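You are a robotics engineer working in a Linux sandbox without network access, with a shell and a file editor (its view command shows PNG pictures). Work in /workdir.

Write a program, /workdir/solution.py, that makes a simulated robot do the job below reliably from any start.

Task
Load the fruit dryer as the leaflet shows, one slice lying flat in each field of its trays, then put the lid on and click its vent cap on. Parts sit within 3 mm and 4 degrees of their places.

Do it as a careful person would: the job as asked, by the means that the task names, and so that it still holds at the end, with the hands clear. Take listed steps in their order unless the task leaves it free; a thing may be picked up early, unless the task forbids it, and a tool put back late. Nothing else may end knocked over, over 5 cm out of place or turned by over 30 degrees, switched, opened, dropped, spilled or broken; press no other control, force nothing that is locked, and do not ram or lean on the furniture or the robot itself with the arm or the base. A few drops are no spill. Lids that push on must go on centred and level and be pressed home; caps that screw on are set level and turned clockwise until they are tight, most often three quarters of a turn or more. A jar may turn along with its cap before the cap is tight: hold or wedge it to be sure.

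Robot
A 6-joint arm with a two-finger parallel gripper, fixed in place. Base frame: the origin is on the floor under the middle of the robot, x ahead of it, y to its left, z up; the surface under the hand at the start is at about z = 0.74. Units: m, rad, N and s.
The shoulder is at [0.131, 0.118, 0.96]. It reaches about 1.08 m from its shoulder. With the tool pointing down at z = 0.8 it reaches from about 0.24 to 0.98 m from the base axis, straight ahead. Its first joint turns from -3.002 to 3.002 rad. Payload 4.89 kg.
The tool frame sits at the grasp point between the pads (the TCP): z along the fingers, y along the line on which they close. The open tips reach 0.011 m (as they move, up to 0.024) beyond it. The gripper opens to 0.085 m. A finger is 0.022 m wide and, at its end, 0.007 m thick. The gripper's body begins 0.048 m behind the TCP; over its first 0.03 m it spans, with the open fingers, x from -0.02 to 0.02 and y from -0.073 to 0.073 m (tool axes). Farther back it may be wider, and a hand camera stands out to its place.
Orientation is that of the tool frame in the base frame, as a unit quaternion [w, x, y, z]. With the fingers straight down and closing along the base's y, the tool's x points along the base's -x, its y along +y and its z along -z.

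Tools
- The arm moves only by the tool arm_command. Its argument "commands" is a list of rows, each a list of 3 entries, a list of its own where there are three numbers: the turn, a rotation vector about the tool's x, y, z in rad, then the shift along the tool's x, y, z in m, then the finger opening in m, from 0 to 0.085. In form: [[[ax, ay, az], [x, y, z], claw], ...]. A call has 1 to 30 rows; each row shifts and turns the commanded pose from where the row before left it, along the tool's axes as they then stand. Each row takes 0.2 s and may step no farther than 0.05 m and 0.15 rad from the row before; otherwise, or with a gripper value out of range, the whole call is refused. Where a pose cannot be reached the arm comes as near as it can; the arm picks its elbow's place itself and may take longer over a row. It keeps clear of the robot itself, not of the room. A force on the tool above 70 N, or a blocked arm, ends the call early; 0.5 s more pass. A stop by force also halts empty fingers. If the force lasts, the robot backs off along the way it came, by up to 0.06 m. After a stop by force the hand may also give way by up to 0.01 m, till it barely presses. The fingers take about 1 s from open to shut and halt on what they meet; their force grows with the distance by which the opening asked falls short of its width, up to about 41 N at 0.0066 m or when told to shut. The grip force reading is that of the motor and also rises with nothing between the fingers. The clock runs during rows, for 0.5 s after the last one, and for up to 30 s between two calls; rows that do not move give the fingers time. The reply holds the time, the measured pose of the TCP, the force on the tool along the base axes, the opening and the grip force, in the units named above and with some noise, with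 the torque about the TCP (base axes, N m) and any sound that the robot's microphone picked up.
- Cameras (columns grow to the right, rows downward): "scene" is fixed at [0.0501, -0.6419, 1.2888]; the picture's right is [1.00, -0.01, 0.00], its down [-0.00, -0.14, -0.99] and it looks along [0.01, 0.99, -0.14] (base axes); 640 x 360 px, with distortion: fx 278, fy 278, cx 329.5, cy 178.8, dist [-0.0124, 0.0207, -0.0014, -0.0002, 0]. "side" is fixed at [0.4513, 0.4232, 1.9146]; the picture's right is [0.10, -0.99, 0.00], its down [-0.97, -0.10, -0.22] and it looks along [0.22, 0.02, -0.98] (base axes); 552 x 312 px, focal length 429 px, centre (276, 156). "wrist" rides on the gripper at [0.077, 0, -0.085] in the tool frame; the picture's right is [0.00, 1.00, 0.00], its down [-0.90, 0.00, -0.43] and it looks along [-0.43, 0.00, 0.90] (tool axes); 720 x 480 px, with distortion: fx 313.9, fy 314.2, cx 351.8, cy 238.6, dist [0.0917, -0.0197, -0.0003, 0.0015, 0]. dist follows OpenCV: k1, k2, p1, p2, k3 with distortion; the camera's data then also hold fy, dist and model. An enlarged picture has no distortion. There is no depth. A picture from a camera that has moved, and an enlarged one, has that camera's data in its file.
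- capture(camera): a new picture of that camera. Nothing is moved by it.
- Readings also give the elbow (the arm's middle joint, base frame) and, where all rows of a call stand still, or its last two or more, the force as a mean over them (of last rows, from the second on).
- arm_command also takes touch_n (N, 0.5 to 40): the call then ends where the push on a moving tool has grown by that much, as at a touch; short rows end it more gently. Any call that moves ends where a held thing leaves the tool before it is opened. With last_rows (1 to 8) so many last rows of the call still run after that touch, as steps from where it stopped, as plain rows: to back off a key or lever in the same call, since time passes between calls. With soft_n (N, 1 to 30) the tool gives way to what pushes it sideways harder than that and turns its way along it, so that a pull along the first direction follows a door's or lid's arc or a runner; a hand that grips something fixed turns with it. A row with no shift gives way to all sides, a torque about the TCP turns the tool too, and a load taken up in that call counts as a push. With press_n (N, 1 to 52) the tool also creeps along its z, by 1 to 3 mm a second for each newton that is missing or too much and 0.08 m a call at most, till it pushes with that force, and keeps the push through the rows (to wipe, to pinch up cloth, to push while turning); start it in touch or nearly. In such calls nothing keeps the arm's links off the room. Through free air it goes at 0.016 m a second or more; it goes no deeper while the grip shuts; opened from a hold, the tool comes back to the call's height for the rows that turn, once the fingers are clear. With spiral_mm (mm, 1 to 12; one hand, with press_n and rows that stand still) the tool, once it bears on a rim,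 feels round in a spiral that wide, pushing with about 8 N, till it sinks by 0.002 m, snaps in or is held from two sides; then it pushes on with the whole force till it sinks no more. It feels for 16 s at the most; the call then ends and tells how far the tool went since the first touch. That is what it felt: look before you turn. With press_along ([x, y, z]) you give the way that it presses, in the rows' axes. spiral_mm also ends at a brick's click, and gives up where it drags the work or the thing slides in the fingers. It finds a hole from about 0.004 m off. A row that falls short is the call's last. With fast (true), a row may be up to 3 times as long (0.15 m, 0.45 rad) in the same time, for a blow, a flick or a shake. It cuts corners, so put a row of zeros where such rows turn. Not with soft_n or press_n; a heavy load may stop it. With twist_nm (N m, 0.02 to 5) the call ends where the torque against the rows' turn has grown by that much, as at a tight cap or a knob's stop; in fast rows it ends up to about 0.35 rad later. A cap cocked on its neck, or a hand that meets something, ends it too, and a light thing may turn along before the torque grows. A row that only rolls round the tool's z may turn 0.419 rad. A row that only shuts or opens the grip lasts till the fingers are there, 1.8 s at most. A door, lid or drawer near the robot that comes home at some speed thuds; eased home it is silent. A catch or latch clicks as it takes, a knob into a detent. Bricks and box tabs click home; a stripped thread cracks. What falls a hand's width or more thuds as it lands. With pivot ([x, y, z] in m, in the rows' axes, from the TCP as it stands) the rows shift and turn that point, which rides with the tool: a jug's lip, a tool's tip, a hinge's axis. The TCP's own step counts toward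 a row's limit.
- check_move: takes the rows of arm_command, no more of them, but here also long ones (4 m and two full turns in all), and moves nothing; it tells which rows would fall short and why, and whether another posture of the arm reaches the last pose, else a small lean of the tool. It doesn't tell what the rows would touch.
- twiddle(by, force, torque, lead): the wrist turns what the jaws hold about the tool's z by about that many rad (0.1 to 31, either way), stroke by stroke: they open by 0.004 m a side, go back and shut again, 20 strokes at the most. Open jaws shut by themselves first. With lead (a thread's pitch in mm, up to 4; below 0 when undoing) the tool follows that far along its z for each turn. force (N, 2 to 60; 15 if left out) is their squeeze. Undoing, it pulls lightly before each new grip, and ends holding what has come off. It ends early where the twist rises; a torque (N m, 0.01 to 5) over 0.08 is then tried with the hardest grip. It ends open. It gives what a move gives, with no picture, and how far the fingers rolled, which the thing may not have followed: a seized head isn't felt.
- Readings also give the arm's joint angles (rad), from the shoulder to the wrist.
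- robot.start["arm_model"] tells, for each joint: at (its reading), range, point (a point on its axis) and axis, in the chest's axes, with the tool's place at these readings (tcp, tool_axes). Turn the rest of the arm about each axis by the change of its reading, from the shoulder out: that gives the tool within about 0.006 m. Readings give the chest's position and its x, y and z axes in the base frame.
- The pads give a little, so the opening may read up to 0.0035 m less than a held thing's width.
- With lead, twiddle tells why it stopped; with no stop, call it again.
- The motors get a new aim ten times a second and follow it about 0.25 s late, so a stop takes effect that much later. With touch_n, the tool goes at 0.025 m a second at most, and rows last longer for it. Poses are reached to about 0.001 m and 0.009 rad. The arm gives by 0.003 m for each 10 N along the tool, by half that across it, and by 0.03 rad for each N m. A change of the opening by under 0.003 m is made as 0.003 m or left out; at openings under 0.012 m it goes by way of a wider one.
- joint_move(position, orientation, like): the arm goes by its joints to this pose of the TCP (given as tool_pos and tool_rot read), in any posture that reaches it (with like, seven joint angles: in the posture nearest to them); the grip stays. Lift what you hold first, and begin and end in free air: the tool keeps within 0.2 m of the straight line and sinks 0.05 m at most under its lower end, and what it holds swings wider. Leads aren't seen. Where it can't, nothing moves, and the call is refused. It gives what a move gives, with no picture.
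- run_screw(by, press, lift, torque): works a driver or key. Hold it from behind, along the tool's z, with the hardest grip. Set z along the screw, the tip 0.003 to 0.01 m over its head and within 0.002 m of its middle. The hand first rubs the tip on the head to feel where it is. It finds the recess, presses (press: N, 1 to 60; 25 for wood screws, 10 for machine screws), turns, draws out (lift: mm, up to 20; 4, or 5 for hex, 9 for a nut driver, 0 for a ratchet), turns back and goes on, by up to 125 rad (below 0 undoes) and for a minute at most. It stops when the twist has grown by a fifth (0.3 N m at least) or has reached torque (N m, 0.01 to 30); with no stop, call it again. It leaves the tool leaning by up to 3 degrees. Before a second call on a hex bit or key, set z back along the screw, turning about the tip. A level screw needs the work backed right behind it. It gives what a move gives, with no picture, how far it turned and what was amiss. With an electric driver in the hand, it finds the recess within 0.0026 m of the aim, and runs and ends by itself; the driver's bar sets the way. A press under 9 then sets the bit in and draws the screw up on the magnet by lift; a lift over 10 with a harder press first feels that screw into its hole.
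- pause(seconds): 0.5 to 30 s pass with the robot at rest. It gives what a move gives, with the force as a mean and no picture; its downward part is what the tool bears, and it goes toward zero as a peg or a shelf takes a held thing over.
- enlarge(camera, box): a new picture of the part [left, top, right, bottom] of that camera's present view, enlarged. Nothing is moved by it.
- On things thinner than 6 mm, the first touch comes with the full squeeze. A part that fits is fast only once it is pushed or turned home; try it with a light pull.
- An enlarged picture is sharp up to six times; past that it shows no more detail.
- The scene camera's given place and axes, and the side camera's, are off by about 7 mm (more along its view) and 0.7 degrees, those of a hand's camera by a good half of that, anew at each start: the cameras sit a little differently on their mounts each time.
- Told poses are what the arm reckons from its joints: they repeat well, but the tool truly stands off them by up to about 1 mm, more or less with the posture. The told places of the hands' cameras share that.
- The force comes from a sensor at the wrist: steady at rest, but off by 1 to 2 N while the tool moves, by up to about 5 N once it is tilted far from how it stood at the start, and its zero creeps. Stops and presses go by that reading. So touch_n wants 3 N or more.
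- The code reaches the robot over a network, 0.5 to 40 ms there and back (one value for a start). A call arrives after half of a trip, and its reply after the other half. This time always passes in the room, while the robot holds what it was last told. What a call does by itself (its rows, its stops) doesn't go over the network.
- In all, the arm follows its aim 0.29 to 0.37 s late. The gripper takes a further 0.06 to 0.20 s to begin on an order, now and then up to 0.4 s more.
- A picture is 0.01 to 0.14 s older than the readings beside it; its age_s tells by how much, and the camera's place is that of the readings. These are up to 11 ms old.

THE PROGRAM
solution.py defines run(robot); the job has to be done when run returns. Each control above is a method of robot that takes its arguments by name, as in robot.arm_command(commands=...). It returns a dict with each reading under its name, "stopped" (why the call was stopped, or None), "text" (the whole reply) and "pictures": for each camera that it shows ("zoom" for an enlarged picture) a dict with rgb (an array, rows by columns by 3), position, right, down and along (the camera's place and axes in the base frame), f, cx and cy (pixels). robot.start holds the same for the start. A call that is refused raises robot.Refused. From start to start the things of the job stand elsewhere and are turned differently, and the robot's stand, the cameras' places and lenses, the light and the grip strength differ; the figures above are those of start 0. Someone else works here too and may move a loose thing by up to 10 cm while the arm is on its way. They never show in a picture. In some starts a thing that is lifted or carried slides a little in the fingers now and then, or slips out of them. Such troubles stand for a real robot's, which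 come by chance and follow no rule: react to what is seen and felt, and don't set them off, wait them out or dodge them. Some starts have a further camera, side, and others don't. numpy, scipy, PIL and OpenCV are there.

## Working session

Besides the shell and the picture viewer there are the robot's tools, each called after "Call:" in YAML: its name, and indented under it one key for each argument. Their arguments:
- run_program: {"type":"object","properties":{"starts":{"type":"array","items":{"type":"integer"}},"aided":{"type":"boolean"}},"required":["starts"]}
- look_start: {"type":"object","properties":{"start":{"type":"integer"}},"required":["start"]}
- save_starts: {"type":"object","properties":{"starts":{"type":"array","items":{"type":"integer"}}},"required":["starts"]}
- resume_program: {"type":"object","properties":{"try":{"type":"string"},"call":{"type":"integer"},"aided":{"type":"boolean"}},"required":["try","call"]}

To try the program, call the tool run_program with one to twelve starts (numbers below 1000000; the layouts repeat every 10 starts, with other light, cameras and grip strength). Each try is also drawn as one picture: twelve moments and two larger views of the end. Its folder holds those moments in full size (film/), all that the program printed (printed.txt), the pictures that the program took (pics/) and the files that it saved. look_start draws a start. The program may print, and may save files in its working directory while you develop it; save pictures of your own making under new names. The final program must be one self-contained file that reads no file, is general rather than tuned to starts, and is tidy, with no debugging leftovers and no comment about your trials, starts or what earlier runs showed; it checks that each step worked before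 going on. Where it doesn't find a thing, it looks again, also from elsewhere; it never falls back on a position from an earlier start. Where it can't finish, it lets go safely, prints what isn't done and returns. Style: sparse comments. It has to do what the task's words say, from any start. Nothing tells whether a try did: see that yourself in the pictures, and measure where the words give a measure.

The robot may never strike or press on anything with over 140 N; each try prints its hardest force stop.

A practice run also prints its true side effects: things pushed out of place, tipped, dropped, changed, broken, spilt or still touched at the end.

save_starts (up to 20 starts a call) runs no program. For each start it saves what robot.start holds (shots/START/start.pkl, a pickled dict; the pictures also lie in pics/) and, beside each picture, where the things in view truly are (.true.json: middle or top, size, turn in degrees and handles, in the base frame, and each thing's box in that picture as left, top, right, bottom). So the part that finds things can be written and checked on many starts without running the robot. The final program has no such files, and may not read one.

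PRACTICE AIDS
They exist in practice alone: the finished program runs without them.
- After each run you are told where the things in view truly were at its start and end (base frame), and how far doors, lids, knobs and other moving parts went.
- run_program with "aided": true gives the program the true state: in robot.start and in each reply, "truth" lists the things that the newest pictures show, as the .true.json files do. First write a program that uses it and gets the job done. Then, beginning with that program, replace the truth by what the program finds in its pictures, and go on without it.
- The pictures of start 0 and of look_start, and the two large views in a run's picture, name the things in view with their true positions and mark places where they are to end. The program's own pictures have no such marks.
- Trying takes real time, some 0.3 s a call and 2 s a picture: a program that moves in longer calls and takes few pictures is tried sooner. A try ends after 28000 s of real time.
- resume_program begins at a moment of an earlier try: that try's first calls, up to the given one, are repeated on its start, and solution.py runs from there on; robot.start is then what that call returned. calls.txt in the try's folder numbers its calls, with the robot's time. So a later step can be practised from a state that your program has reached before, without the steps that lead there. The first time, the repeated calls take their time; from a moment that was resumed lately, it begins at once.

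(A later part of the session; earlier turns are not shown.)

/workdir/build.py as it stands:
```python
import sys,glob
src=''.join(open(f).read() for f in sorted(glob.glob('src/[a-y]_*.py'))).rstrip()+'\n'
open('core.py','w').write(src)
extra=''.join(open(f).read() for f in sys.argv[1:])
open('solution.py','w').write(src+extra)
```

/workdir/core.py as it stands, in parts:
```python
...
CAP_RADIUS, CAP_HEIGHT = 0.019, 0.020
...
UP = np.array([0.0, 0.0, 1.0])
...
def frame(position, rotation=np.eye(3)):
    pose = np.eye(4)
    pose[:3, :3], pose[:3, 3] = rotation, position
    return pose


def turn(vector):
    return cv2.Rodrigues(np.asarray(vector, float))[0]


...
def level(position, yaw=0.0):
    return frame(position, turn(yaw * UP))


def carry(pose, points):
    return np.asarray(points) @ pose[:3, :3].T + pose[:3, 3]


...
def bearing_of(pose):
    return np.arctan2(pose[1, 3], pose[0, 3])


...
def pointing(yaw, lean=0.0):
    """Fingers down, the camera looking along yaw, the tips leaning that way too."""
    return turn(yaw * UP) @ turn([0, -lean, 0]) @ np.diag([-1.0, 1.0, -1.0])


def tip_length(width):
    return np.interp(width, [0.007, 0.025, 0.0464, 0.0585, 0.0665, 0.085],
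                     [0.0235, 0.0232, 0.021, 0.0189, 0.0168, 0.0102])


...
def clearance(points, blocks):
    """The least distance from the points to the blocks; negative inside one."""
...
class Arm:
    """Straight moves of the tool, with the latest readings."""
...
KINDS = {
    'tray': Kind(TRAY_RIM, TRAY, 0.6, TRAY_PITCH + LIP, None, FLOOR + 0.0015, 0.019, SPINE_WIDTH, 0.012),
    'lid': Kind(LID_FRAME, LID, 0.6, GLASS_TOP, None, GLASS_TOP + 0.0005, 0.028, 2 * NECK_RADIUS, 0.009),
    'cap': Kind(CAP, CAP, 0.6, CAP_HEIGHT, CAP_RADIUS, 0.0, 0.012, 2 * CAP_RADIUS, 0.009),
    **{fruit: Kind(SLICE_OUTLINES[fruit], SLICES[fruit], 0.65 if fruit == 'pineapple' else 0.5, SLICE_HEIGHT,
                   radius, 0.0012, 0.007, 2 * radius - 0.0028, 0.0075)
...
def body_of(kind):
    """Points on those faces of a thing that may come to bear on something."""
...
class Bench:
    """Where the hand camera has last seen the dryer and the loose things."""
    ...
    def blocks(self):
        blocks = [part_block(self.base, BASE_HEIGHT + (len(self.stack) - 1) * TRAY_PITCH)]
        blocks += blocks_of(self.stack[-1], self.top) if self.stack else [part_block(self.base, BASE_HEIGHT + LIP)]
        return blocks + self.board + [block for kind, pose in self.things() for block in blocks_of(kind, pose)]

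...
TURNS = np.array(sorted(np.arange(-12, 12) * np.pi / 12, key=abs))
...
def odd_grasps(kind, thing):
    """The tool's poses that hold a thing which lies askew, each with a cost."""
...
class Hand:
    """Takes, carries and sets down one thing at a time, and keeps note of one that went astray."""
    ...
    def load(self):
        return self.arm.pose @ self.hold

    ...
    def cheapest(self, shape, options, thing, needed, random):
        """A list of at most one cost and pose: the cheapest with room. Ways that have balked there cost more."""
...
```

Call:
run_program:
  starts: [0,1,2,3,4,5,6,7,8,9]

```text
start 0: the program ran to its end; ended at 601 s after 258 calls; force stops 0; side effects: none; picture: runs/045_start0/film.png
truly, at the start (base frame, m): fruit dryer base middle [0.765, 0.45, 0.771], turned -95.0 degrees; drying tray middle [0.564, 0.706, 0.756], turned -89.0 degrees; pineapple ring middle [0.793, 0.259, 0.757], turned -91.0 degrees; pineapple ring middle [0.708, 0.176, 0.757], turned -24.0 degrees; pineapple ring middle [0.54, 0.094, 0.757], turned 43.0 degrees; pineapple ring middle [0.792, 0.091, 0.757], turned 110.0 degrees; pineapple ring middle [0.625, 0.261, 0.757], turned 177.0 degrees; pineapple ring middle [0.54, 0.178, 0.757], turned -116.0 degrees; drying tray middle [0.763, 0.716, 0.756], turned -89.0 degrees; orange slice middle [0.708, 0.092, 0.757], turned -91.0 degrees; orange slice middle [0.541, 0.262, 0.757], turned -24.0 degrees; orange slice middle [0.792, 0.175, 0.757], turned 43.0 degrees; kiwi slice middle [0.709, 0.26, 0.757], turned 110.0 degrees; kiwi slice middle [0.624, 0.093, 0.757], turned 177.0 degrees; kiwi slice middle [0.624, 0.177, 0.757], turned -116.0 degrees; dryer lid middle [0.568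, 0.44, 0.758], turned -90.0 degrees
truly, at the end (base frame, m): fruit dryer base middle [0.766, 0.449, 0.771], turned -95.0 degrees; drying tray middle [0.771, 0.449, 0.814], turned -94.0 degrees; pineapple ring middle [0.793, 0.259, 0.757], turned -91.0 degrees; pineapple ring middle [0.708, 0.176, 0.757], turned -24.0 degrees; pineapple ring middle [0.54, 0.094, 0.757], turned 43.0 degrees; pineapple ring middle [0.792, 0.091, 0.757], turned 110.0 degrees; pineapple ring middle [0.625, 0.261, 0.757], turned 177.0 degrees; pineapple ring middle [0.54, 0.178, 0.757], turned -116.0 degrees; drying tray middle [0.771, 0.449, 0.842], turned -94.0 degrees; orange slice middle [0.708, 0.092, 0.757], turned -91.0 degrees; orange slice middle [0.541, 0.262, 0.757], turned -24.0 degrees; orange slice middle [0.792, 0.175, 0.757], turned 43.0 degrees; kiwi slice middle [0.709, 0.26, 0.757], turned 110.0 degrees; kiwi slice middle [0.624, 0.093, 0.757], turned 177.0 degrees; kiwi slice middle [0.624, 0.177, 0.757], turned -116.0 degrees; dryer lid middle [0.771, 0.449, 0.872], turned -94.0 degrees
Looking again: the cap does not lie in the fingers as it should
Looking again: the cap does not lie in the fingers as it should
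Looking again: the cap does not lie in the fingers as it should
The dryer is loaded and closed; its cap clicked.
calls {'pic': 83, 'call': 258} real 773 cpu 101

start 1: the program ran to its end; ended at 681 s after 304 calls; force stops 0; side effects: none; picture: runs/045_start1/film.png
truly, at the start (base frame, m): fruit dryer base middle [0.768, 0.44, 0.771], turned -89.0 degrees; drying tray middle [0.554, 0.72, 0.756], turned -89.0 degrees; pineapple ring middle [0.762, 0.258, 0.757], turned -89.0 degrees; pineapple ring middle [0.68, 0.172, 0.757], turned -22.0 degrees; pineapple ring middle [0.515, 0.083, 0.757], turned 45.0 degrees; pineapple ring middle [0.766, 0.09, 0.757], turned 112.0 degrees; pineapple ring middle [0.594, 0.254, 0.757], turned 179.0 degrees; pineapple ring middle [0.512, 0.167, 0.757], turned -114.0 degrees; drying tray middle [0.775, 0.705, 0.756], turned -99.0 degrees; orange slice middle [0.683, 0.088, 0.757], turned -89.0 degrees; orange slice middle [0.51, 0.251, 0.757], turned -22.0 degrees; orange slice middle [0.764, 0.174, 0.757], turned 45.0 degrees; kiwi slice middle [0.678, 0.256, 0.757], turned 112.0 degrees; kiwi slice middle [0.599, 0.086, 0.757], turned 179.0 degrees; kiwi slice middle [0.596, 0.17, 0.757], turned -114.0 degrees; dryer lid middle [0.568, 0.44, 0.758], turned -90.0 degrees
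truly, at the end (base frame, m): fruit dryer base middle [0.768, 0.44, 0.771], turned -89.0 degrees; drying tray middle [0.773, 0.439, 0.814], turned -89.0 degrees; pineapple ring middle [0.762, 0.258, 0.757], turned -89.0 degrees; pineapple ring middle [0.68, 0.172, 0.757], turned -22.0 degrees; pineapple ring middle [0.515, 0.083, 0.757], turned 45.0 degrees; pineapple ring middle [0.766, 0.09, 0.757], turned 112.0 degrees; pineapple ring middle [0.594, 0.254, 0.757], turned 179.0 degrees; pineapple ring middle [0.512, 0.167, 0.757], turned -114.0 degrees; drying tray middle [0.773, 0.439, 0.842], turned -89.0 degrees; orange slice middle [0.683, 0.088, 0.757], turned -89.0 degrees; orange slice middle [0.51, 0.251, 0.757], turned -22.0 degrees; orange slice middle [0.764, 0.174, 0.757], turned 45.0 degrees; kiwi slice middle [0.678, 0.256, 0.757], turned 112.0 degrees; kiwi slice middle [0.599, 0.086, 0.757], turned 179.0 degrees; kiwi slice middle [0.596, 0.17, 0.757], turned -114.0 degrees; dryer lid middle [0.773, 0.439, 0.872], turned -89.0 degrees
Looking again: the tray does not lie in the fingers as it should
Looking again: the cap does not lie in the fingers as it should
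Looking again: the cap does not lie in the fingers as it should
Looking again: the cap is hard to reach
Looking again: the cap is hard to reach
Looking again: the cap is not in sight
Looking again: the cap is hard to reach
Looking again: the cap does not lie in the fingers as it should
The dryer is loaded and closed; its cap clicked.
calls {'pic': 111, 'call': 304} real 936 cpu 159

start 2: the program ran to its end; ended at 1083 s after 486 calls; force stops 0; side effects: none; picture: runs/045_start2/film.png
truly, at the start (base frame, m): fruit dryer base middle [0.765, 0.456, 0.771], turned -89.0 degrees; drying tray middle [0.565, 0.708, 0.756], turned -95.0 degrees; pineapple ring middle [0.797, 0.253, 0.757], turned -87.0 degrees; pineapple ring middle [0.718, 0.164, 0.757], turned -20.0 degrees; pineapple ring middle [0.556, 0.07, 0.757], turned 47.0 degrees; pineapple ring middle [0.807, 0.085, 0.757], turned 114.0 degrees; pineapple ring middle [0.629, 0.243, 0.757], turned -179.0 degrees; pineapple ring middle [0.551, 0.154, 0.757], turned -112.0 degrees; drying tray middle [0.782, 0.718, 0.756], turned -87.0 degrees; orange slice middle [0.723, 0.08, 0.757], turned -87.0 degrees; orange slice middle [0.546, 0.238, 0.757], turned -20.0 degrees; orange slice middle [0.802, 0.169, 0.757], turned 47.0 degrees; kiwi slice middle [0.713, 0.248, 0.757], turned 114.0 degrees; kiwi slice middle [0.639, 0.075, 0.757], turned -179.0 degrees; kiwi slice middle [0.634, 0.159, 0.757], turned -112.0 degrees; dryer lid middle [0.568, 0.44, 0.758], turned -90.0 degrees
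truly, at the end (base frame, m): fruit dryer base middle [0.765, 0.456, 0.771], turned -89.0 degrees; drying tray middle [0.77, 0.456, 0.814], turned -89.0 degrees; pineapple ring middle [0.797, 0.253, 0.757], turned -87.0 degrees; pineapple ring middle [0.718, 0.164, 0.757], turned -20.0 degrees; pineapple ring middle [0.556, 0.07, 0.757], turned 47.0 degrees; pineapple ring middle [0.807, 0.085, 0.757], turned 114.0 degrees; pineapple ring middle [0.629, 0.243, 0.757], turned -179.0 degrees; pineapple ring middle [0.551, 0.154, 0.757], turned -112.0 degrees; drying tray middle [0.77, 0.456, 0.842], turned -89.0 degrees; orange slice middle [0.723, 0.08, 0.757], turned -87.0 degrees; orange slice middle [0.546, 0.238, 0.757], turned -20.0 degrees; orange slice middle [0.802, 0.169, 0.757], turned 47.0 degrees; kiwi slice middle [0.713, 0.248, 0.757], turned 114.0 degrees; kiwi slice middle [0.639, 0.075, 0.757], turned -179.0 degrees; kiwi slice middle [0.634, 0.159, 0.757], turned -112.0 degrees; dryer lid middle [0.77, 0.455, 0.872], turned -89.0 degrees
Looking again: the cap does not lie in the fingers as it should
Looking again: the cap does not lie in the fingers as it should
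Looking again: the cap does not lie in the fingers as it should
Looking again: the fingers met something above the cap
Looking again: the cap is not in sight
Looking again: the cap is hard to reach
Looking again: the cap is not in sight
Looking again: the cap is hard to reach
Looking again: the fingers met something above the cap
Looking again: the cap is not in sight
Looking again: the cap is hard to reach
Looking again: the fingers met something above the cap
Looking again: the cap is hard to reach
Looking again: the fingers met something above the cap
Looking again: the cap is hard to reach
Looking again: the cap is not in sight
Looking again: the cap is hard to reach
Looking again: the cap is not in sight
Looking again: the cap is hard to reach
Looking again: the cap is not in sight
Looking again: the cap is hard to reach
Not done: put the cap on, click the cap home
calls {'pic': 198, 'call': 486} real 1453 cpu 391

start 3: the program ran to its end; ended at 327 s after 168 calls; force stops 0; side effects: none; picture: runs/045_start3/film.png
truly, at the start (base frame, m): fruit dryer base middle [0.761, 0.44, 0.771], turned -90.0 degrees; drying tray middle [0.585, 0.72, 0.756], turned -91.0 degrees; pineapple ring middle [0.761, 0.258, 0.757], turned -90.0 degrees; pineapple ring middle [0.676, 0.174, 0.757], turned -23.0 degrees; pineapple ring middle [0.508, 0.09, 0.757], turned 44.0 degrees; pineapple ring middle [0.76, 0.09, 0.757], turned 111.0 degrees; pineapple ring middle [0.593, 0.258, 0.757], turned 178.0 degrees; pineapple ring middle [0.508, 0.174, 0.757], turned -115.0 degrees; drying tray middle [0.778, 0.713, 0.756], turned -84.0 degrees; orange slice middle [0.676, 0.09, 0.757], turned -90.0 degrees; orange slice middle [0.509, 0.258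, 0.757], turned -23.0 degrees; orange slice middle [0.76, 0.174, 0.757], turned 44.0 degrees; kiwi slice middle [0.677, 0.258, 0.757], turned 111.0 degrees; kiwi slice middle [0.592, 0.09, 0.757], turned 178.0 degrees; kiwi slice middle [0.592, 0.174, 0.757], turned -115.0 degrees; dryer lid middle [0.57, 0.441, 0.758], turned -89.0 degrees
truly, at the end (base frame, m): fruit dryer base middle [0.761, 0.44, 0.771], turned -90.0 degrees; drying tray middle [0.765, 0.44, 0.814], turned -90.0 degrees; pineapple ring middle [0.761, 0.258, 0.757], turned -90.0 degrees; pineapple ring middle [0.676, 0.174, 0.757], turned -23.0 degrees; pineapple ring middle [0.508, 0.09, 0.757], turned 44.0 degrees; pineapple ring middle [0.76, 0.09, 0.757], turned 111.0 degrees; pineapple ring middle [0.593, 0.258, 0.757], turned 178.0 degrees; pineapple ring middle [0.508, 0.174, 0.757], turned -115.0 degrees; drying tray middle [0.766, 0.439, 0.842], turned -90.0 degrees; orange slice middle [0.676, 0.09, 0.757], turned -90.0 degrees; orange slice middle [0.509, 0.258, 0.757], turned -23.0 degrees; orange slice middle [0.76, 0.174, 0.757], turned 44.0 degrees; kiwi slice middle [0.677, 0.258, 0.757], turned 111.0 degrees; kiwi slice middle [0.592, 0.09, 0.757], turned 178.0 degrees; kiwi slice middle [0.592, 0.174, 0.757], turned -115.0 degrees; dryer lid middle [0.765, 0.439, 0.872], turned -90.0 degrees
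Looking again: the tray does not lie in the fingers as it should
Looking again: the cap does not lie in the fingers as it should
Looking again: the cap does not lie in the fingers as it should
Looking again: the cap does not lie in the fingers as it should
The dryer is loaded and closed; its cap clicked.
calls {'pic': 62, 'call': 168} real 446 cpu 66

start 4: the program ran to its end; ended at 356 s after 181 calls; force stops 0; side effects: none; picture: runs/045_start4/film.png
truly, at the start (base frame, m): fruit dryer base middle [0.767, 0.432, 0.771], turned -86.0 degrees; drying tray middle [0.565, 0.716, 0.756], turned -90.0 degrees; pineapple ring middle [0.798, 0.245, 0.757], turned -90.0 degrees; pineapple ring middle [0.714, 0.161, 0.757], turned -23.0 degrees; pineapple ring middle [0.545, 0.079, 0.757], turned 44.0 degrees; pineapple ring middle [0.797, 0.077, 0.757], turned 111.0 degrees; pineapple ring middle [0.63, 0.246, 0.757], turned 178.0 degrees; pineapple ring middle [0.546, 0.163, 0.757], turned -115.0 degrees; drying tray middle [0.768, 0.692, 0.756], turned -92.0 degrees; orange slice middle [0.713, 0.077, 0.757], turned -90.0 degrees; orange slice middle [0.546, 0.247, 0.757], turned -23.0 degrees; orange slice middle [0.798, 0.161, 0.757], turned 44.0 degrees; kiwi slice middle [0.714, 0.245, 0.757], turned 111.0 degrees; kiwi slice middle [0.629, 0.078, 0.757], turned 178.0 degrees; kiwi slice middle [0.63, 0.162, 0.757], turned -115.0 degrees; dryer lid middle [0.568, 0.445, 0.758], turned -91.0 degrees
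truly, at the end (base frame, m): fruit dryer base middle [0.767, 0.432, 0.771], turned -86.0 degrees; drying tray middle [0.771, 0.432, 0.814], turned -86.0 degrees; pineapple ring middle [0.798, 0.245, 0.757], turned -90.0 degrees; pineapple ring middle [0.714, 0.161, 0.757], turned -23.0 degrees; pineapple ring middle [0.545, 0.079, 0.757], turned 44.0 degrees; pineapple ring middle [0.797, 0.077, 0.757], turned 111.0 degrees; pineapple ring middle [0.63, 0.246, 0.757], turned 178.0 degrees; pineapple ring middle [0.546, 0.163, 0.757], turned -115.0 degrees; drying tray middle [0.77, 0.431, 0.842], turned -86.0 degrees; orange slice middle [0.713, 0.077, 0.757], turned -90.0 degrees; orange slice middle [0.546, 0.247, 0.757], turned -23.0 degrees; orange slice middle [0.798, 0.161, 0.757], turned 44.0 degrees; kiwi slice middle [0.714, 0.245, 0.757], turned 111.0 degrees; kiwi slice middle [0.629, 0.078, 0.757], turned 178.0 degrees; kiwi slice middle [0.63, 0.162, 0.757], turned -115.0 degrees; dryer lid middle [0.77, 0.431, 0.872], turned -86.0 degrees
Looking again: the cap is not where it was
Looking again: the cap does not lie in the fingers as it should
Looking again: the cap does not lie in the fingers as it should
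Looking again: the cap does not lie in the fingers as it should
The dryer is loaded and closed; its cap clicked.
calls {'pic': 65, 'call': 181} real 508 cpu 61

start 5: the program ran to its end; ended at 353 s after 177 calls; force stops 0; side effects: none; picture: runs/045_start5/film.png
truly, at the start (base frame, m): fruit dryer base middle [0.769, 0.424, 0.771], turned -89.0 degrees; drying tray middle [0.571, 0.698, 0.756], turned -91.0 degrees; pineapple ring middle [0.791, 0.241, 0.757], turned -90.0 degrees; pineapple ring middle [0.707, 0.157, 0.757], turned -23.0 degrees; pineapple ring middle [0.539, 0.073, 0.757], turned 44.0 degrees; pineapple ring middle [0.791, 0.073, 0.757], turned 111.0 degrees; pineapple ring middle [0.623, 0.241, 0.757], turned 178.0 degrees; pineapple ring middle [0.539, 0.157, 0.757], turned -115.0 degrees; drying tray middle [0.77, 0.707, 0.756], turned -92.0 degrees; orange slice middle [0.707, 0.073, 0.757], turned -90.0 degrees; orange slice middle [0.539, 0.241, 0.757], turned -23.0 degrees; orange slice middle [0.791, 0.157, 0.757], turned 44.0 degrees; kiwi slice middle [0.707, 0.241, 0.757], turned 111.0 degrees; kiwi slice middle [0.623, 0.073, 0.757], turned 178.0 degrees; kiwi slice middle [0.623, 0.157, 0.757], turned -115.0 degrees; dryer lid middle [0.575, 0.436, 0.758], turned -86.0 degrees
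truly, at the end (base frame, m): fruit dryer base middle [0.769, 0.424, 0.771], turned -89.0 degrees; drying tray middle [0.773, 0.424, 0.814], turned -89.0 degrees; pineapple ring middle [0.791, 0.241, 0.757], turned -90.0 degrees; pineapple ring middle [0.707, 0.157, 0.757], turned -23.0 degrees; pineapple ring middle [0.539, 0.073, 0.757], turned 44.0 degrees; pineapple ring middle [0.791, 0.073, 0.757], turned 111.0 degrees; pineapple ring middle [0.623, 0.241, 0.757], turned 178.0 degrees; pineapple ring middle [0.539, 0.157, 0.757], turned -115.0 degrees; drying tray middle [0.773, 0.425, 0.842], turned -89.0 degrees; orange slice middle [0.707, 0.073, 0.757], turned -90.0 degrees; orange slice middle [0.539, 0.241, 0.757], turned -23.0 degrees; orange slice middle [0.791, 0.157, 0.757], turned 44.0 degrees; kiwi slice middle [0.707, 0.241, 0.757], turned 111.0 degrees; kiwi slice middle [0.623, 0.073, 0.757], turned 178.0 degrees; kiwi slice middle [0.623, 0.157, 0.757], turned -115.0 degrees; dryer lid middle [0.772, 0.425, 0.872], turned -89.0 degrees
Looking again: the cap does not lie in the fingers as it should
Looking again: the cap does not lie in the fingers as it should
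Looking again: the cap does not lie in the fingers as it should
The dryer is loaded and closed; its cap clicked.
calls {'pic': 63, 'call': 177} real 525 cpu 62

start 6: the program ran to its end; ended at 354 s after 178 calls; force stops 0; side effects: none; picture: runs/045_start6/film.png
truly, at the start (base frame, m): fruit dryer base middle [0.775, 0.456, 0.771], turned -89.0 degrees; drying tray middle [0.566, 0.722, 0.756], turned -89.0 degrees; pineapple ring middle [0.815, 0.261, 0.757], turned -90.0 degrees; pineapple ring middle [0.73, 0.178, 0.757], turned -23.0 degrees; pineapple ring middle [0.562, 0.096, 0.757], turned 44.0 degrees; pineapple ring middle [0.814, 0.093, 0.757], turned 111.0 degrees; pineapple ring middle [0.647, 0.263, 0.757], turned 178.0 degrees; pineapple ring middle [0.562, 0.18, 0.757], turned -115.0 degrees; drying tray middle [0.774, 0.714, 0.756], turned -89.0 degrees; orange slice middle [0.73, 0.094, 0.757], turned -90.0 degrees; orange slice middle [0.563, 0.264, 0.757], turned -23.0 degrees; orange slice middle [0.814, 0.177, 0.757], turned 44.0 degrees; kiwi slice middle [0.731, 0.262, 0.757], turned 111.0 degrees; kiwi slice middle [0.646, 0.095, 0.757], turned 178.0 degrees; kiwi slice middle [0.646, 0.179, 0.757], turned -115.0 degrees; dryer lid middle [0.579, 0.448, 0.758], turned -93.0 degrees
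truly, at the end (base frame, m): fruit dryer base middle [0.775, 0.456, 0.771], turned -89.0 degrees; drying tray middle [0.78, 0.456, 0.814], turned -89.0 degrees; pineapple ring middle [0.815, 0.261, 0.757], turned -90.0 degrees; pineapple ring middle [0.73, 0.178, 0.757], turned -23.0 degrees; pineapple ring middle [0.562, 0.096, 0.757], turned 44.0 degrees; pineapple ring middle [0.814, 0.093, 0.757], turned 111.0 degrees; pineapple ring middle [0.647, 0.263, 0.757], turned 178.0 degrees; pineapple ring middle [0.562, 0.18, 0.757], turned -115.0 degrees; drying tray middle [0.779, 0.455, 0.842], turned -89.0 degrees; orange slice middle [0.73, 0.094, 0.757], turned -90.0 degrees; orange slice middle [0.563, 0.264, 0.757], turned -23.0 degrees; orange slice middle [0.814, 0.177, 0.757], turned 44.0 degrees; kiwi slice middle [0.731, 0.262, 0.757], turned 111.0 degrees; kiwi slice middle [0.646, 0.095, 0.757], turned 178.0 degrees; kiwi slice middle [0.646, 0.179, 0.757], turned -115.0 degrees; dryer lid middle [0.779, 0.455, 0.872], turned -89.0 degrees
Looking again: the cap does not lie in the fingers as it should
Looking again: the cap does not lie in the fingers as it should
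Looking again: the cap does not lie in the fingers as it should
The dryer is loaded and closed; its cap clicked.
calls {'pic': 63, 'call': 178} real 534 cpu 61

start 7: the program ran to its end; ended at 506 s after 226 calls; force stops 0; side effects: none; picture: runs/045_start7/film.png
truly, at the start (base frame, m): fruit dryer base middle [0.763, 0.455, 0.771], turned -92.0 degrees; drying tray middle [0.558, 0.717, 0.756], turned -93.0 degrees; pineapple ring middle [0.762, 0.255, 0.757], turned -87.0 degrees; pineapple ring middle [0.683, 0.167, 0.757], turned -20.0 degrees; pineapple ring middle [0.52, 0.073, 0.757], turned 47.0 degrees; pineapple ring middle [0.772, 0.088, 0.757], turned 114.0 degrees; pineapple ring middle [0.594, 0.246, 0.757], turned -179.0 degrees; pineapple ring middle [0.515, 0.157, 0.757], turned -112.0 degrees; drying tray middle [0.775, 0.72, 0.756], turned -89.0 degrees; orange slice middle [0.688, 0.083, 0.757], turned -87.0 degrees; orange slice middle [0.511, 0.241, 0.757], turned -20.0 degrees; orange slice middle [0.767, 0.172, 0.757], turned 47.0 degrees; kiwi slice middle [0.678, 0.251, 0.757], turned 114.0 degrees; kiwi slice middle [0.604, 0.078, 0.757], turned -179.0 degrees; kiwi slice middle [0.599, 0.162, 0.757], turned -112.0 degrees; dryer lid middle [0.566, 0.454, 0.758], turned -91.0 degrees
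truly, at the end (base frame, m): fruit dryer base middle [0.763, 0.455, 0.771], turned -92.0 degrees; drying tray middle [0.768, 0.455, 0.814], turned -92.0 degrees; pineapple ring middle [0.762, 0.255, 0.757], turned -87.0 degrees; pineapple ring middle [0.683, 0.167, 0.757], turned -20.0 degrees; pineapple ring middle [0.52, 0.073, 0.757], turned 47.0 degrees; pineapple ring middle [0.772, 0.088, 0.757], turned 114.0 degrees; pineapple ring middle [0.594, 0.246, 0.757], turned -179.0 degrees; pineapple ring middle [0.515, 0.157, 0.757], turned -112.0 degrees; drying tray middle [0.767, 0.455, 0.842], turned -92.0 degrees; orange slice middle [0.688, 0.083, 0.757], turned -87.0 degrees; orange slice middle [0.511, 0.241, 0.757], turned -20.0 degrees; orange slice middle [0.767, 0.172, 0.757], turned 47.0 degrees; kiwi slice middle [0.678, 0.251, 0.757], turned 114.0 degrees; kiwi slice middle [0.604, 0.078, 0.757], turned -179.0 degrees; kiwi slice middle [0.599, 0.162, 0.757], turned -112.0 degrees; dryer lid middle [0.767, 0.455, 0.872], turned -92.0 degrees
Looking again: the cap does not lie in the fingers as it should
Looking again: the cap does not lie in the fingers as it should
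Looking again: the cap does not lie in the fingers as it should
The dryer is loaded and closed; its cap clicked.
calls {'pic': 75, 'call': 226} real 666 cpu 84

start 8: the program ran to its end; ended at 396 s after 194 calls; force stops 0; side effects: none; picture: runs/045_start8/film.png
truly, at the start (base frame, m): fruit dryer base middle [0.761, 0.429, 0.771], turned -89.0 degrees; drying tray middle [0.577, 0.713, 0.756], turned -89.0 degrees; pineapple ring middle [0.761, 0.25, 0.757], turned -87.0 degrees; pineapple ring middle [0.681, 0.162, 0.757], turned -20.0 degrees; pineapple ring middle [0.517, 0.071, 0.757], turned 47.0 degrees; pineapple ring middle [0.769, 0.082, 0.757], turned 114.0 degrees; pineapple ring middle [0.593, 0.242, 0.757], turned -179.0 degrees; pineapple ring middle [0.513, 0.155, 0.757], turned -112.0 degrees; drying tray middle [0.777, 0.7, 0.756], turned -83.0 degrees; orange slice middle [0.685, 0.078, 0.757], turned -87.0 degrees; orange slice middle [0.51, 0.239, 0.757], turned -20.0 degrees; orange slice middle [0.765, 0.166, 0.757], turned 47.0 degrees; kiwi slice middle [0.677, 0.246, 0.757], turned 114.0 degrees; kiwi slice middle [0.601, 0.074, 0.757], turned -179.0 degrees; kiwi slice middle [0.597, 0.158, 0.757], turned -112.0 degrees; dryer lid middle [0.56, 0.449, 0.758], turned -89.0 degrees
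truly, at the end (base frame, m): fruit dryer base middle [0.761, 0.429, 0.771], turned -89.0 degrees; drying tray middle [0.766, 0.43, 0.814], turned -89.0 degrees; pineapple ring middle [0.761, 0.25, 0.757], turned -87.0 degrees; pineapple ring middle [0.681, 0.162, 0.757], turned -20.0 degrees; pineapple ring middle [0.517, 0.071, 0.757], turned 47.0 degrees; pineapple ring middle [0.769, 0.082, 0.757], turned 114.0 degrees; pineapple ring middle [0.593, 0.242, 0.757], turned -179.0 degrees; pineapple ring middle [0.513, 0.155, 0.757], turned -112.0 degrees; drying tray middle [0.766, 0.43, 0.842], turned -89.0 degrees; orange slice middle [0.685, 0.078, 0.757], turned -87.0 degrees; orange slice middle [0.51, 0.239, 0.757], turned -20.0 degrees; orange slice middle [0.765, 0.166, 0.757], turned 47.0 degrees; kiwi slice middle [0.677, 0.246, 0.757], turned 114.0 degrees; kiwi slice middle [0.601, 0.074, 0.757], turned -179.0 degrees; kiwi slice middle [0.597, 0.158, 0.757], turned -112.0 degrees; dryer lid middle [0.766, 0.43, 0.872], turned -89.0 degrees
Looking again: the cap does not lie in the fingers as it should
Looking again: the cap does not lie in the fingers as it should
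Looking again: the cap does not lie in the fingers as it should
The dryer is loaded and closed; its cap clicked.
calls {'pic': 67, 'call': 194} real 532 cpu 67

start 9: the program ran to its end; ended at 641 s after 342 calls; force stops 0; side effects: none; picture: runs/045_start9/film.png
truly, at the start (base frame, m): fruit dryer base middle [0.763, 0.455, 0.771], turned -90.0 degrees; drying tray middle [0.555, 0.718, 0.756], turned -92.0 degrees; pineapple ring middle [0.777, 0.241, 0.757], turned -93.0 degrees; pineapple ring middle [0.689, 0.161, 0.757], turned -26.0 degrees; pineapple ring middle [0.517, 0.086, 0.757], turned 41.0 degrees; pineapple ring middle [0.768, 0.073, 0.757], turned 108.0 degrees; pineapple ring middle [0.609, 0.249, 0.757], turned 175.0 degrees; pineapple ring middle [0.521, 0.17, 0.757], turned -118.0 degrees; drying tray middle [0.767, 0.71, 0.756], turned -90.0 degrees; orange slice middle [0.684, 0.077, 0.757], turned -93.0 degrees; orange slice middle [0.525, 0.254, 0.757], turned -26.0 degrees; orange slice middle [0.773, 0.157, 0.757], turned 41.0 degrees; kiwi slice middle [0.693, 0.245, 0.757], turned 108.0 degrees; kiwi slice middle [0.6, 0.081, 0.757], turned 175.0 degrees; kiwi slice middle [0.605, 0.165, 0.757], turned -118.0 degrees; dryer lid middle [0.565, 0.439, 0.758], turned -97.0 degrees
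truly, at the end (base frame, m): fruit dryer base middle [0.763, 0.455, 0.771], turned -90.0 degrees; drying tray middle [0.768, 0.455, 0.814], turned -90.0 degrees; pineapple ring middle [0.777, 0.241, 0.757], turned -93.0 degrees; pineapple ring middle [0.689, 0.161, 0.757], turned -26.0 degrees; pineapple ring middle [0.517, 0.086, 0.757], turned 41.0 degrees; pineapple ring middle [0.768, 0.073, 0.757], turned 108.0 degrees; pineapple ring middle [0.609, 0.249, 0.757], turned 175.0 degrees; pineapple ring middle [0.521, 0.17, 0.757], turned -118.0 degrees; drying tray middle [0.768, 0.456, 0.842], turned -90.0 degrees; orange slice middle [0.684, 0.077, 0.757], turned -93.0 degrees; orange slice middle [0.525, 0.254, 0.757], turned -26.0 degrees; orange slice middle [0.773, 0.157, 0.757], turned 41.0 degrees; kiwi slice middle [0.693, 0.245, 0.757], turned 108.0 degrees; kiwi slice middle [0.6, 0.081, 0.757], turned 175.0 degrees; kiwi slice middle [0.605, 0.165, 0.757], turned -118.0 degrees; dryer lid middle [0.768, 0.455, 0.872], turned -90.0 degrees
Looking again: the cap does not lie in the fingers as it should
Looking again: the cap does not lie in the fingers as it should
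Looking again: the cap is out of reach
Looking again: the cap is out of reach
Looking again: the cap is out of reach
Looking again: the cap is out of reach
Looking again: the cap is out of reach
Looking again: the cap is out of reach
Looking again: the cap is out of reach
Looking again: the cap is out of reach
Looking again: the cap is out of reach
Looking again: the cap is out of reach
Looking again: the cap is out of reach
Looking again: the cap is out of reach
Looking again: the cap is out of reach
Looking again: the cap is out of reach
Looking again: the cap is out of reach
Looking again: the cap is out of reach
Looking again: the cap is out of reach
Looking again: the cap is out of reach
Looking again: the cap is out of reach
Looking again: the cap is out of reach
Looking again: the cap is out of reach
Looking again: the cap is out of reach
Not done: put the cap on, click the cap home
calls {'pic': 133, 'call': 342} real 900 cpu 209
```

```bash
cd /workdir && for s in 0 1 2 9; do echo == $s; grep "HUNT\|DROP\|< choose_odd\|! \|< resting" runs/045_start$s/log.txt | sed 's/marks.*//; s/(~ ~.*//; s/  */ /g' | cut -c1-120 | head -42; done
```

```text
== 0
 DROP cap 15 30
 ! check_hold Mishap('the cap does not lie in the fingers as it should')
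 ! carry_to Mishap('the cap does not lie in the fingers as it should')
 ! put_cap Mishap('the cap does not lie in the fingers as it should')
! close_vent Mishap('the cap does not lie in the fingers as it should')
 HUNT cap [34, 35, 36, 37] [0.6903 0.6017 0.7606 y-80.7 t175.7] 1.1031534274745873 
 < choose_odd_grasp = ([0.6800 0.6035 0.7665 y168.1 t144.9] 
 < resting_pose = [0.5683 0.6907 0.7695 y108.2 t125.6]
 HUNT cap [38, 39, 40, 41] [0.5655 0.6986 0.7576 y-160.5 t89.9] 1.3328245261210119 
 < choose_odd_grasp = ([0.5550 0.7101 0.7745 y97.5 t142.5] 
 < resting_pose = [0.5655 0.6892 0.7602 y97.5 t125.6]
 HUNT cap [42, 43, 44, 45] [0.5647 0.7074 0.7388 y-141.5 t2.9] 1.7003319776524757 
 DROP cap 12 30
 ! check_hold Mishap('the cap does not lie in the fingers as it should')
 ! carry_to Mishap('the cap does not lie in the fingers as it should')
 ! put_cap Mishap('the cap does not lie in the fingers as it should')
! close_vent Mishap('the cap does not lie in the fingers as it should')
 HUNT cap [50, 51, 52, 53] [0.6371 0.6614 0.7602 y-6.2 t176.4] 1.6934907484710071 
 < choose_odd_grasp = ([0.6311 0.6655 0.7672 y139.5 t138.1] 
 < resting_pose = [0.5693 0.6891 0.7631 y109.6 t125.6]
 HUNT cap [54, 55, 56, 57] [0.5733 0.7011 0.7578 y-165.1 t89.9] 1.3271178132752268 
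 < choose_odd_grasp = ([0.5628 0.7125 0.7746 y97.5 t142.5] 
 < resting_pose = [0.5655 0.6888 0.7602 y97.5 t125.6]
 HUNT cap [58, 59, 60, 61] [0.5643 0.7047 0.7390 y-124.6 t3.2] 1.7031527063053522 
 DROP cap 16 30
 ! check_hold Mishap('the cap does not lie in the fingers as it should')
 ! carry_to Mishap('the cap does not lie in the fingers as it should')
 ! put_cap Mishap('the cap does not lie in the fingers as it should')
! close_vent Mishap('the cap does not lie in the fingers as it should')
 HUNT cap [66, 67, 68, 69] [0.6773 0.5674 0.7603 y107.0 t176.2] 1.6622361105549186 
 < choose_odd_grasp = ([0.6670 0.5686 0.7663 y171.7 t145.4] 
 < resting_pose = [0.5651 0.6907 0.7696 y96.7 t125.6]
 HUNT cap [70, 71, 72, 73] [0.5703 0.6983 0.7586 y7.6 t90.0] 1.298623083005722 
 < choose_odd_grasp = ([0.5668 0.7105 0.7731 y96.3 t167.6] 
 < resting_pose = [0.5645 0.6944 0.7639 y96.3 t125.6]
 HUNT cap [74, 75, 76, 77] [0.5692 0.6999 0.7389 y79.2 t3.5] 1.7070323172702229 
== 1
 ! check_hold Mishap('the tray does not lie in the fingers as it should')
 ! take Mishap('the tray does not lie in the fingers as it should')
! stack_up Mishap('the tray does not lie in the fingers as it should')
 HUNT tray [23, 24, 25, 26] [0.6659 0.7066 0.7397 y82.0 t0.1] 0.736266740014532 
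 DROP cap 17 30
 ! check_hold Mishap('the cap does not lie in the fingers as it should')
 ! carry_to Mishap('the cap does not lie in the fingers as it should')
 ! put_cap Mishap('the cap does not lie in the fingers as it should')
! close_vent Mishap('the cap does not lie in the fingers as it should')
 HUNT cap [41, 42, 43, 44] [0.6730 0.6649 0.7394 y-88.0 t2.7] 1.712541926908023 
 DROP cap 18 29
 ! check_hold Mishap('the cap does not lie in the fingers as it should')
 ! carry_to Mishap('the cap does not lie in the fingers as it should')
 ! put_cap Mishap('the cap does not lie in the fingers as it should')
! close_vent Mishap('the cap does not lie in the fingers as it should')
 HUNT cap [49, 50, 51, 52] [0.7486 0.5840 0.7395 y134.6 t2.9] 1.1253179087362808 
 ! take Mishap('the cap is hard to reach')
 ! put_cap Mishap('the cap is hard to reach')
! close_vent Mishap('the cap is hard to reach')
 HUNT cap [54, 55, 56, 57] [0.7483 0.5839 0.7394 y164.9 t1.8] 0.9724649874432865 
 ! take Mishap('the cap is hard to reach')
 ! put_cap Mishap('the cap is hard to reach')
! close_vent Mishap('the cap is hard to reach')
 HUNT cap [59, 60, 61, 62] [0.7417 0.5781 0.7577 y179.1 t65.2] 0.39215272360158726 
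 HUNT cap [63, 64, 65, 66, 67] [0.7502 0.5839 0.7375 y162.4 t2.6] 0.3463898524724034 
 HUNT cap [68, 69, 70, 71] [0.7428 0.5776 0.7580 y70.2 t68.9] 0.4011662698541256 
 ! find_stray Mishap('the cap is not in sight')
! recover Mishap('the cap is not in sight')
 ! take Mishap('the cap is hard to reach')
 ! put_cap Mishap('the cap is hard to reach')
! close_vent Mishap('the cap is hard to reach')
 HUNT cap [78, 79, 80, 81] [0.7488 0.5837 0.7390 y16.6 t4.1] 0.5380592409591217 
 < choose_odd_grasp = ([0.7363 0.5958 0.7604 y-45.6 t141.6] 
 < resting_pose = [0.5415 0.7276 0.7677 y-30.5 t145.7]
 HUNT cap [82, 83, 84, 85] [0.5546 0.7214 0.7399 y12.5 t2.8] 1.7056710494414191 
 DROP cap 26 30
 ! check_hold Mishap('the cap does not lie in the fingers as it should')
 ! carry_to Mishap('the cap does not lie in the fingers as it should')
 ! put_cap Mishap('the cap does not lie in the fingers as it should')
! close_vent Mishap('the cap does not lie in the fingers as it should')
 HUNT cap [90, 91, 92, 93] [0.6393 0.5908 0.7608 y132.3 t177.1] 1.0534892818562986 
 HUNT cap [94, 95, 96, 97] [0.6395 0.5906 0.7610 y117.6 t177.5] 1.6960870284937857 
== 2
 DROP cap 12 30
 ! check_hold Mishap('the cap does not lie in the fingers as it should')
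 ! carry_to Mishap('the cap does not lie in the fingers as it should')
 ! put_cap Mishap('the cap does not lie in the fingers as it should')
! close_vent Mishap('the cap does not lie in the fingers as it should')
 HUNT cap [34, 35, 36, 37] [0.6878 0.6724 0.7403 y-14.8 t4.5] 1.6651397531135408 
 DROP cap 13 25
 ! check_hold Mishap('the cap does not lie in the fingers as it should')
 ! carry_to Mishap('the cap does not lie in the fingers as it should')
 ! put_cap Mishap('the cap does not lie in the fingers as it should')
! close_vent Mishap('the cap does not lie in the fingers as it should')
 HUNT cap [42, 43, 44, 45] [0.7023 0.6353 0.7397 y14.9 t4.1] 1.4827178650298867 
 DROP cap 13 21
 ! check_hold Mishap('the cap does not lie in the fingers as it should')
 ! carry_to Mishap('the cap does not lie in the fingers as it should')
 ! put_cap Mishap('the cap does not lie in the fingers as it should')
! close_vent Mishap('the cap does not lie in the fingers as it should')
 HUNT cap [50, 51, 52, 53] [0.7459 0.5945 0.7412 y-67.7 t26.6] 0.5367244000006985 
 < choose_odd_grasp = ([0.7327 0.6006 0.7677 y91.5 t136.8] 
 ! pick_up Mishap('the fingers met something above the cap')
! recover Mishap('the fingers met something above the cap')
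 HUNT cap [54, 55, 56, 57] [0.7401 0.5960 0.7396 y-47.7 t4.8] 0.3476783657692329 
 HUNT cap [58, 59, 60, 61, 62] [0.7413 0.5964 0.7399 y-1.1 t8.4] 0.34797823040408915 
 HUNT cap [63, 64, 65, 66] [0.7425 0.5909 0.7442 y53.5 t45.0] 0.37259832853397373 
 ! find_stray Mishap('the cap is not in sight')
! recover Mishap('the cap is not in sight')
 ! take Mishap('the cap is hard to reach')
 ! put_cap Mishap('the cap is hard to reach')
! close_vent Mishap('the cap is hard to reach')
 HUNT cap [73, 74, 75, 76] [0.7368 0.5888 0.7536 y-33.8 t65.2] 0.3257884341185155 
 HUNT cap [77, 78, 79, 80, 81] [0.7421 0.5965 0.7383 y22.9 t7.6] 0.35707115160254166 
 HUNT cap [82, 83, 84, 85] [0.7306 0.5917 0.7732 y-16.7 t70.7] 0.3148103721421598 
 ! find_stray Mishap('the cap is not in sight')
! recover Mishap('the cap is not in sight')
 ! take Mishap('the cap is hard to reach')
 ! put_cap Mishap('the cap is hard to reach')
! close_vent Mishap('the cap is hard to reach')
 HUNT cap [92, 93, 94, 95] [0.7403 0.5959 0.7394 y-24.9 t5.6] 0.8148556389240427 
 < choose_odd_grasp = ([0.7284 0.6066 0.7615 y-47.6 t129.0] 
 ! pick_up Mishap('the fingers met something above the cap')
! recover Mishap('the fingers met something above the cap')
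 HUNT cap [96, 97, 98, 99] [0.7412 0.5952 0.7391 y-87.4 t9.4] 0.49507266411868694 
== 9
 DROP cap 26 30
 ! check_hold Mishap('the cap does not lie in the fingers as it should')
 ! carry_to Mishap('the cap does not lie in the fingers as it should')
 ! put_cap Mishap('the cap does not lie in the fingers as it should')
! close_vent Mishap('the cap does not lie in the fingers as it should')
 HUNT cap [34, 35, 36, 37] [0.6774 0.6434 0.7407 y-165.1 t2.4] 1.0194044382188137 
 DROP cap 20 22
 ! check_hold Mishap('the cap does not lie in the fingers as it should')
 ! carry_to Mishap('the cap does not lie in the fingers as it should')
 ! put_cap Mishap('the cap does not lie in the fingers as it should')
! close_vent Mishap('the cap does not lie in the fingers as it should')
 HUNT cap [42, 43, 44, 45] [0.7741 0.7824 0.7622 y146.5 t179.3] 1.6556579995893475 
 HUNT cap [46, 47, 48, 49] [0.7740 0.7829 0.7622 y-9.9 t178.8] 1.5957105064032677 
 ! choose_odd_grasp Mishap('the cap is out of reach')
 ! pick_up Mishap('the cap is out of reach')
! recover Mishap('the cap is out of reach')
 HUNT cap [50, 51, 52, 53] [0.7741 0.7828 0.7619 y-5.2 t179.5] 1.6926203252901297 
 ! choose_odd_grasp Mishap('the cap is out of reach')
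 ! pick_up Mishap('the cap is out of reach')
! recover Mishap('the cap is out of reach')
 HUNT cap [54, 55, 56, 57] [0.7740 0.7829 0.7623 y53.5 t178.7] 1.5935276089776815 
 ! choose_odd_grasp Mishap('the cap is out of reach')
 ! pick_up Mishap('the cap is out of reach')
! recover Mishap('the cap is out of reach')
 HUNT cap [58, 59, 60, 61] [0.7742 0.7829 0.7621 y-20.5 t179.8] 1.6899228144331184 
 ! choose_odd_grasp Mishap('the cap is out of reach')
 ! pick_up Mishap('the cap is out of reach')
! recover Mishap('the cap is out of reach')
 HUNT cap [62, 63, 64, 65] [0.7735 0.7823 0.7621 y-119.6 t177.5] 1.6707690438592724 
 ! choose_odd_grasp Mishap('the cap is out of reach')
 ! pick_up Mishap('the cap is out of reach')
! recover Mishap('the cap is out of reach')
 HUNT cap [66, 67, 68, 69] [0.7742 0.7826 0.7622 y28.7 t178.8] 1.6575962400305206 
 ! choose_odd_grasp Mishap('the cap is out of reach')
 ! pick_up Mishap('the cap is out of reach')
! recover Mishap('the cap is out of reach')
 HUNT cap [70, 71, 72, 73] [0.7742 0.7829 0.7619 y155.3 t178.7] 1.5737999551578756 
 ! choose_odd_grasp Mishap('the cap is out of reach')
 ! pick_up Mishap('the cap is out of reach')
! recover Mishap('the cap is out of reach')
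 HUNT cap [74, 75, 76, 77] [0.7742 0.7830 0.7616 y167.0 t179.4] 1.6165479713853714 
 ! choose_odd_grasp Mishap('the cap is out of reach')
```

```bash
cd /workdir && nproc && python build.py && cp keep_clean.py solution.py && cat > t60.py <<'E'
import pickle,numpy as np,sys,time
from multiprocessing import Pool
import core
from core import *
st=pickle.load(open('shots/6/start.pkl','rb'))
class R: start=st
arm=Arm(R); b=Bench(R,arm); h=Hand(arm,b)
b.base=level((0.768,0.455,0.74),-np.pi/2); b.stack=['tray','tray','lid']
def presses(cap):
    top=carry(cap,CAP_HEIGHT/2*UP)+CAP_HEIGHT/2*UP
    for aside,lean,roll in product(np.arange(-6,7)*0.2,np.arange(0,1.05,0.13),TURNS[::3]):
        rot=pointing(bearing_of(cap)+aside,lean)@turn(roll*UP)
        yield abs(aside)*0.1, frame(top+0.006*UP-tip_length(0)*rot[:,2],rot)
TIPS=KINDS['cap']._replace(thickness=0.002,play=0)
def f(a):
    x,y,flip=a; rnd=np.random.default_rng(0)
    cap=level((x,y,0.74),0.3)
    if flip: cap=cap@frame(CAP_HEIGHT*UP,turn((np.pi,0,0)))
    if clearance(carry(cap,body_of('cap')),b.blocks()[:1])<0: return '#'
    o=list(odd_grasps('cap',cap))
    if h.cheapest(KINDS['cap'],o,cap,0.001,rnd): return '.'
    if h.cheapest(TIPS,list(presses(cap)),cap,0.001,rnd): return 'd'
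    return 'X'
xs=np.arange(0.66,0.97,0.025); ys=[0.28,0.315,0.4,0.5,0.55,0.594,0.605,0.62,0.65,0.7,0.75,0.78,0.81,0.84,0.87,0.9]
if __name__=='__main__':
    t=time.time()
    with Pool(4) as p:
        r=p.map(f,[(x,y,1) for y in ys for x in xs])
    print('      '+' '.join(f'{x:.2f}'[2:] for x in xs))
    for i,y in enumerate(ys): print(f'{y:.3f}  '+'  '.join(r[i*len(xs):(i+1)*len(xs)]))
    print(time.time()-t)
E
OMP_NUM_THREADS=1 python t60.py
```

```text
2
      66 69 71 74 76 79 81 84 86 89 91 94 96
0.280  .  .  .  .  .  .  .  .  .  d  X  X  X
0.315  .  .  .  .  .  .  .  .  d  d  X  X  X
0.400  .  #  #  #  #  #  #  #  #  X  X  X  X
0.500  .  #  #  #  #  #  #  #  #  X  X  X  X
0.550  .  #  #  #  #  #  #  #  #  X  X  X  X
0.594  .  .  d  d  d  d  X  X  X  X  X  X  X
0.605  .  .  .  .  d  d  X  X  X  X  X  X  X
0.620  .  .  .  .  .  .  d  X  X  X  X  X  X
0.650  .  .  .  .  .  .  .  .  X  X  X  X  X
0.700  .  .  .  .  .  .  .  X  X  X  X  X  X
0.750  .  .  .  .  .  .  X  X  X  X  X  X  X
0.780  .  .  .  .  .  X  X  X  X  X  X  X  X
0.810  .  .  .  .  X  X  X  X  X  X  X  X  X
0.840  .  .  .  X  X  X  X  X  X  X  X  X  X
0.870  .  d  X  X  X  X  X  X  X  X  X  X  X
0.900  X  X  X  X  X  X  X  X  X  X  X  X  X
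68.77835130691528
```

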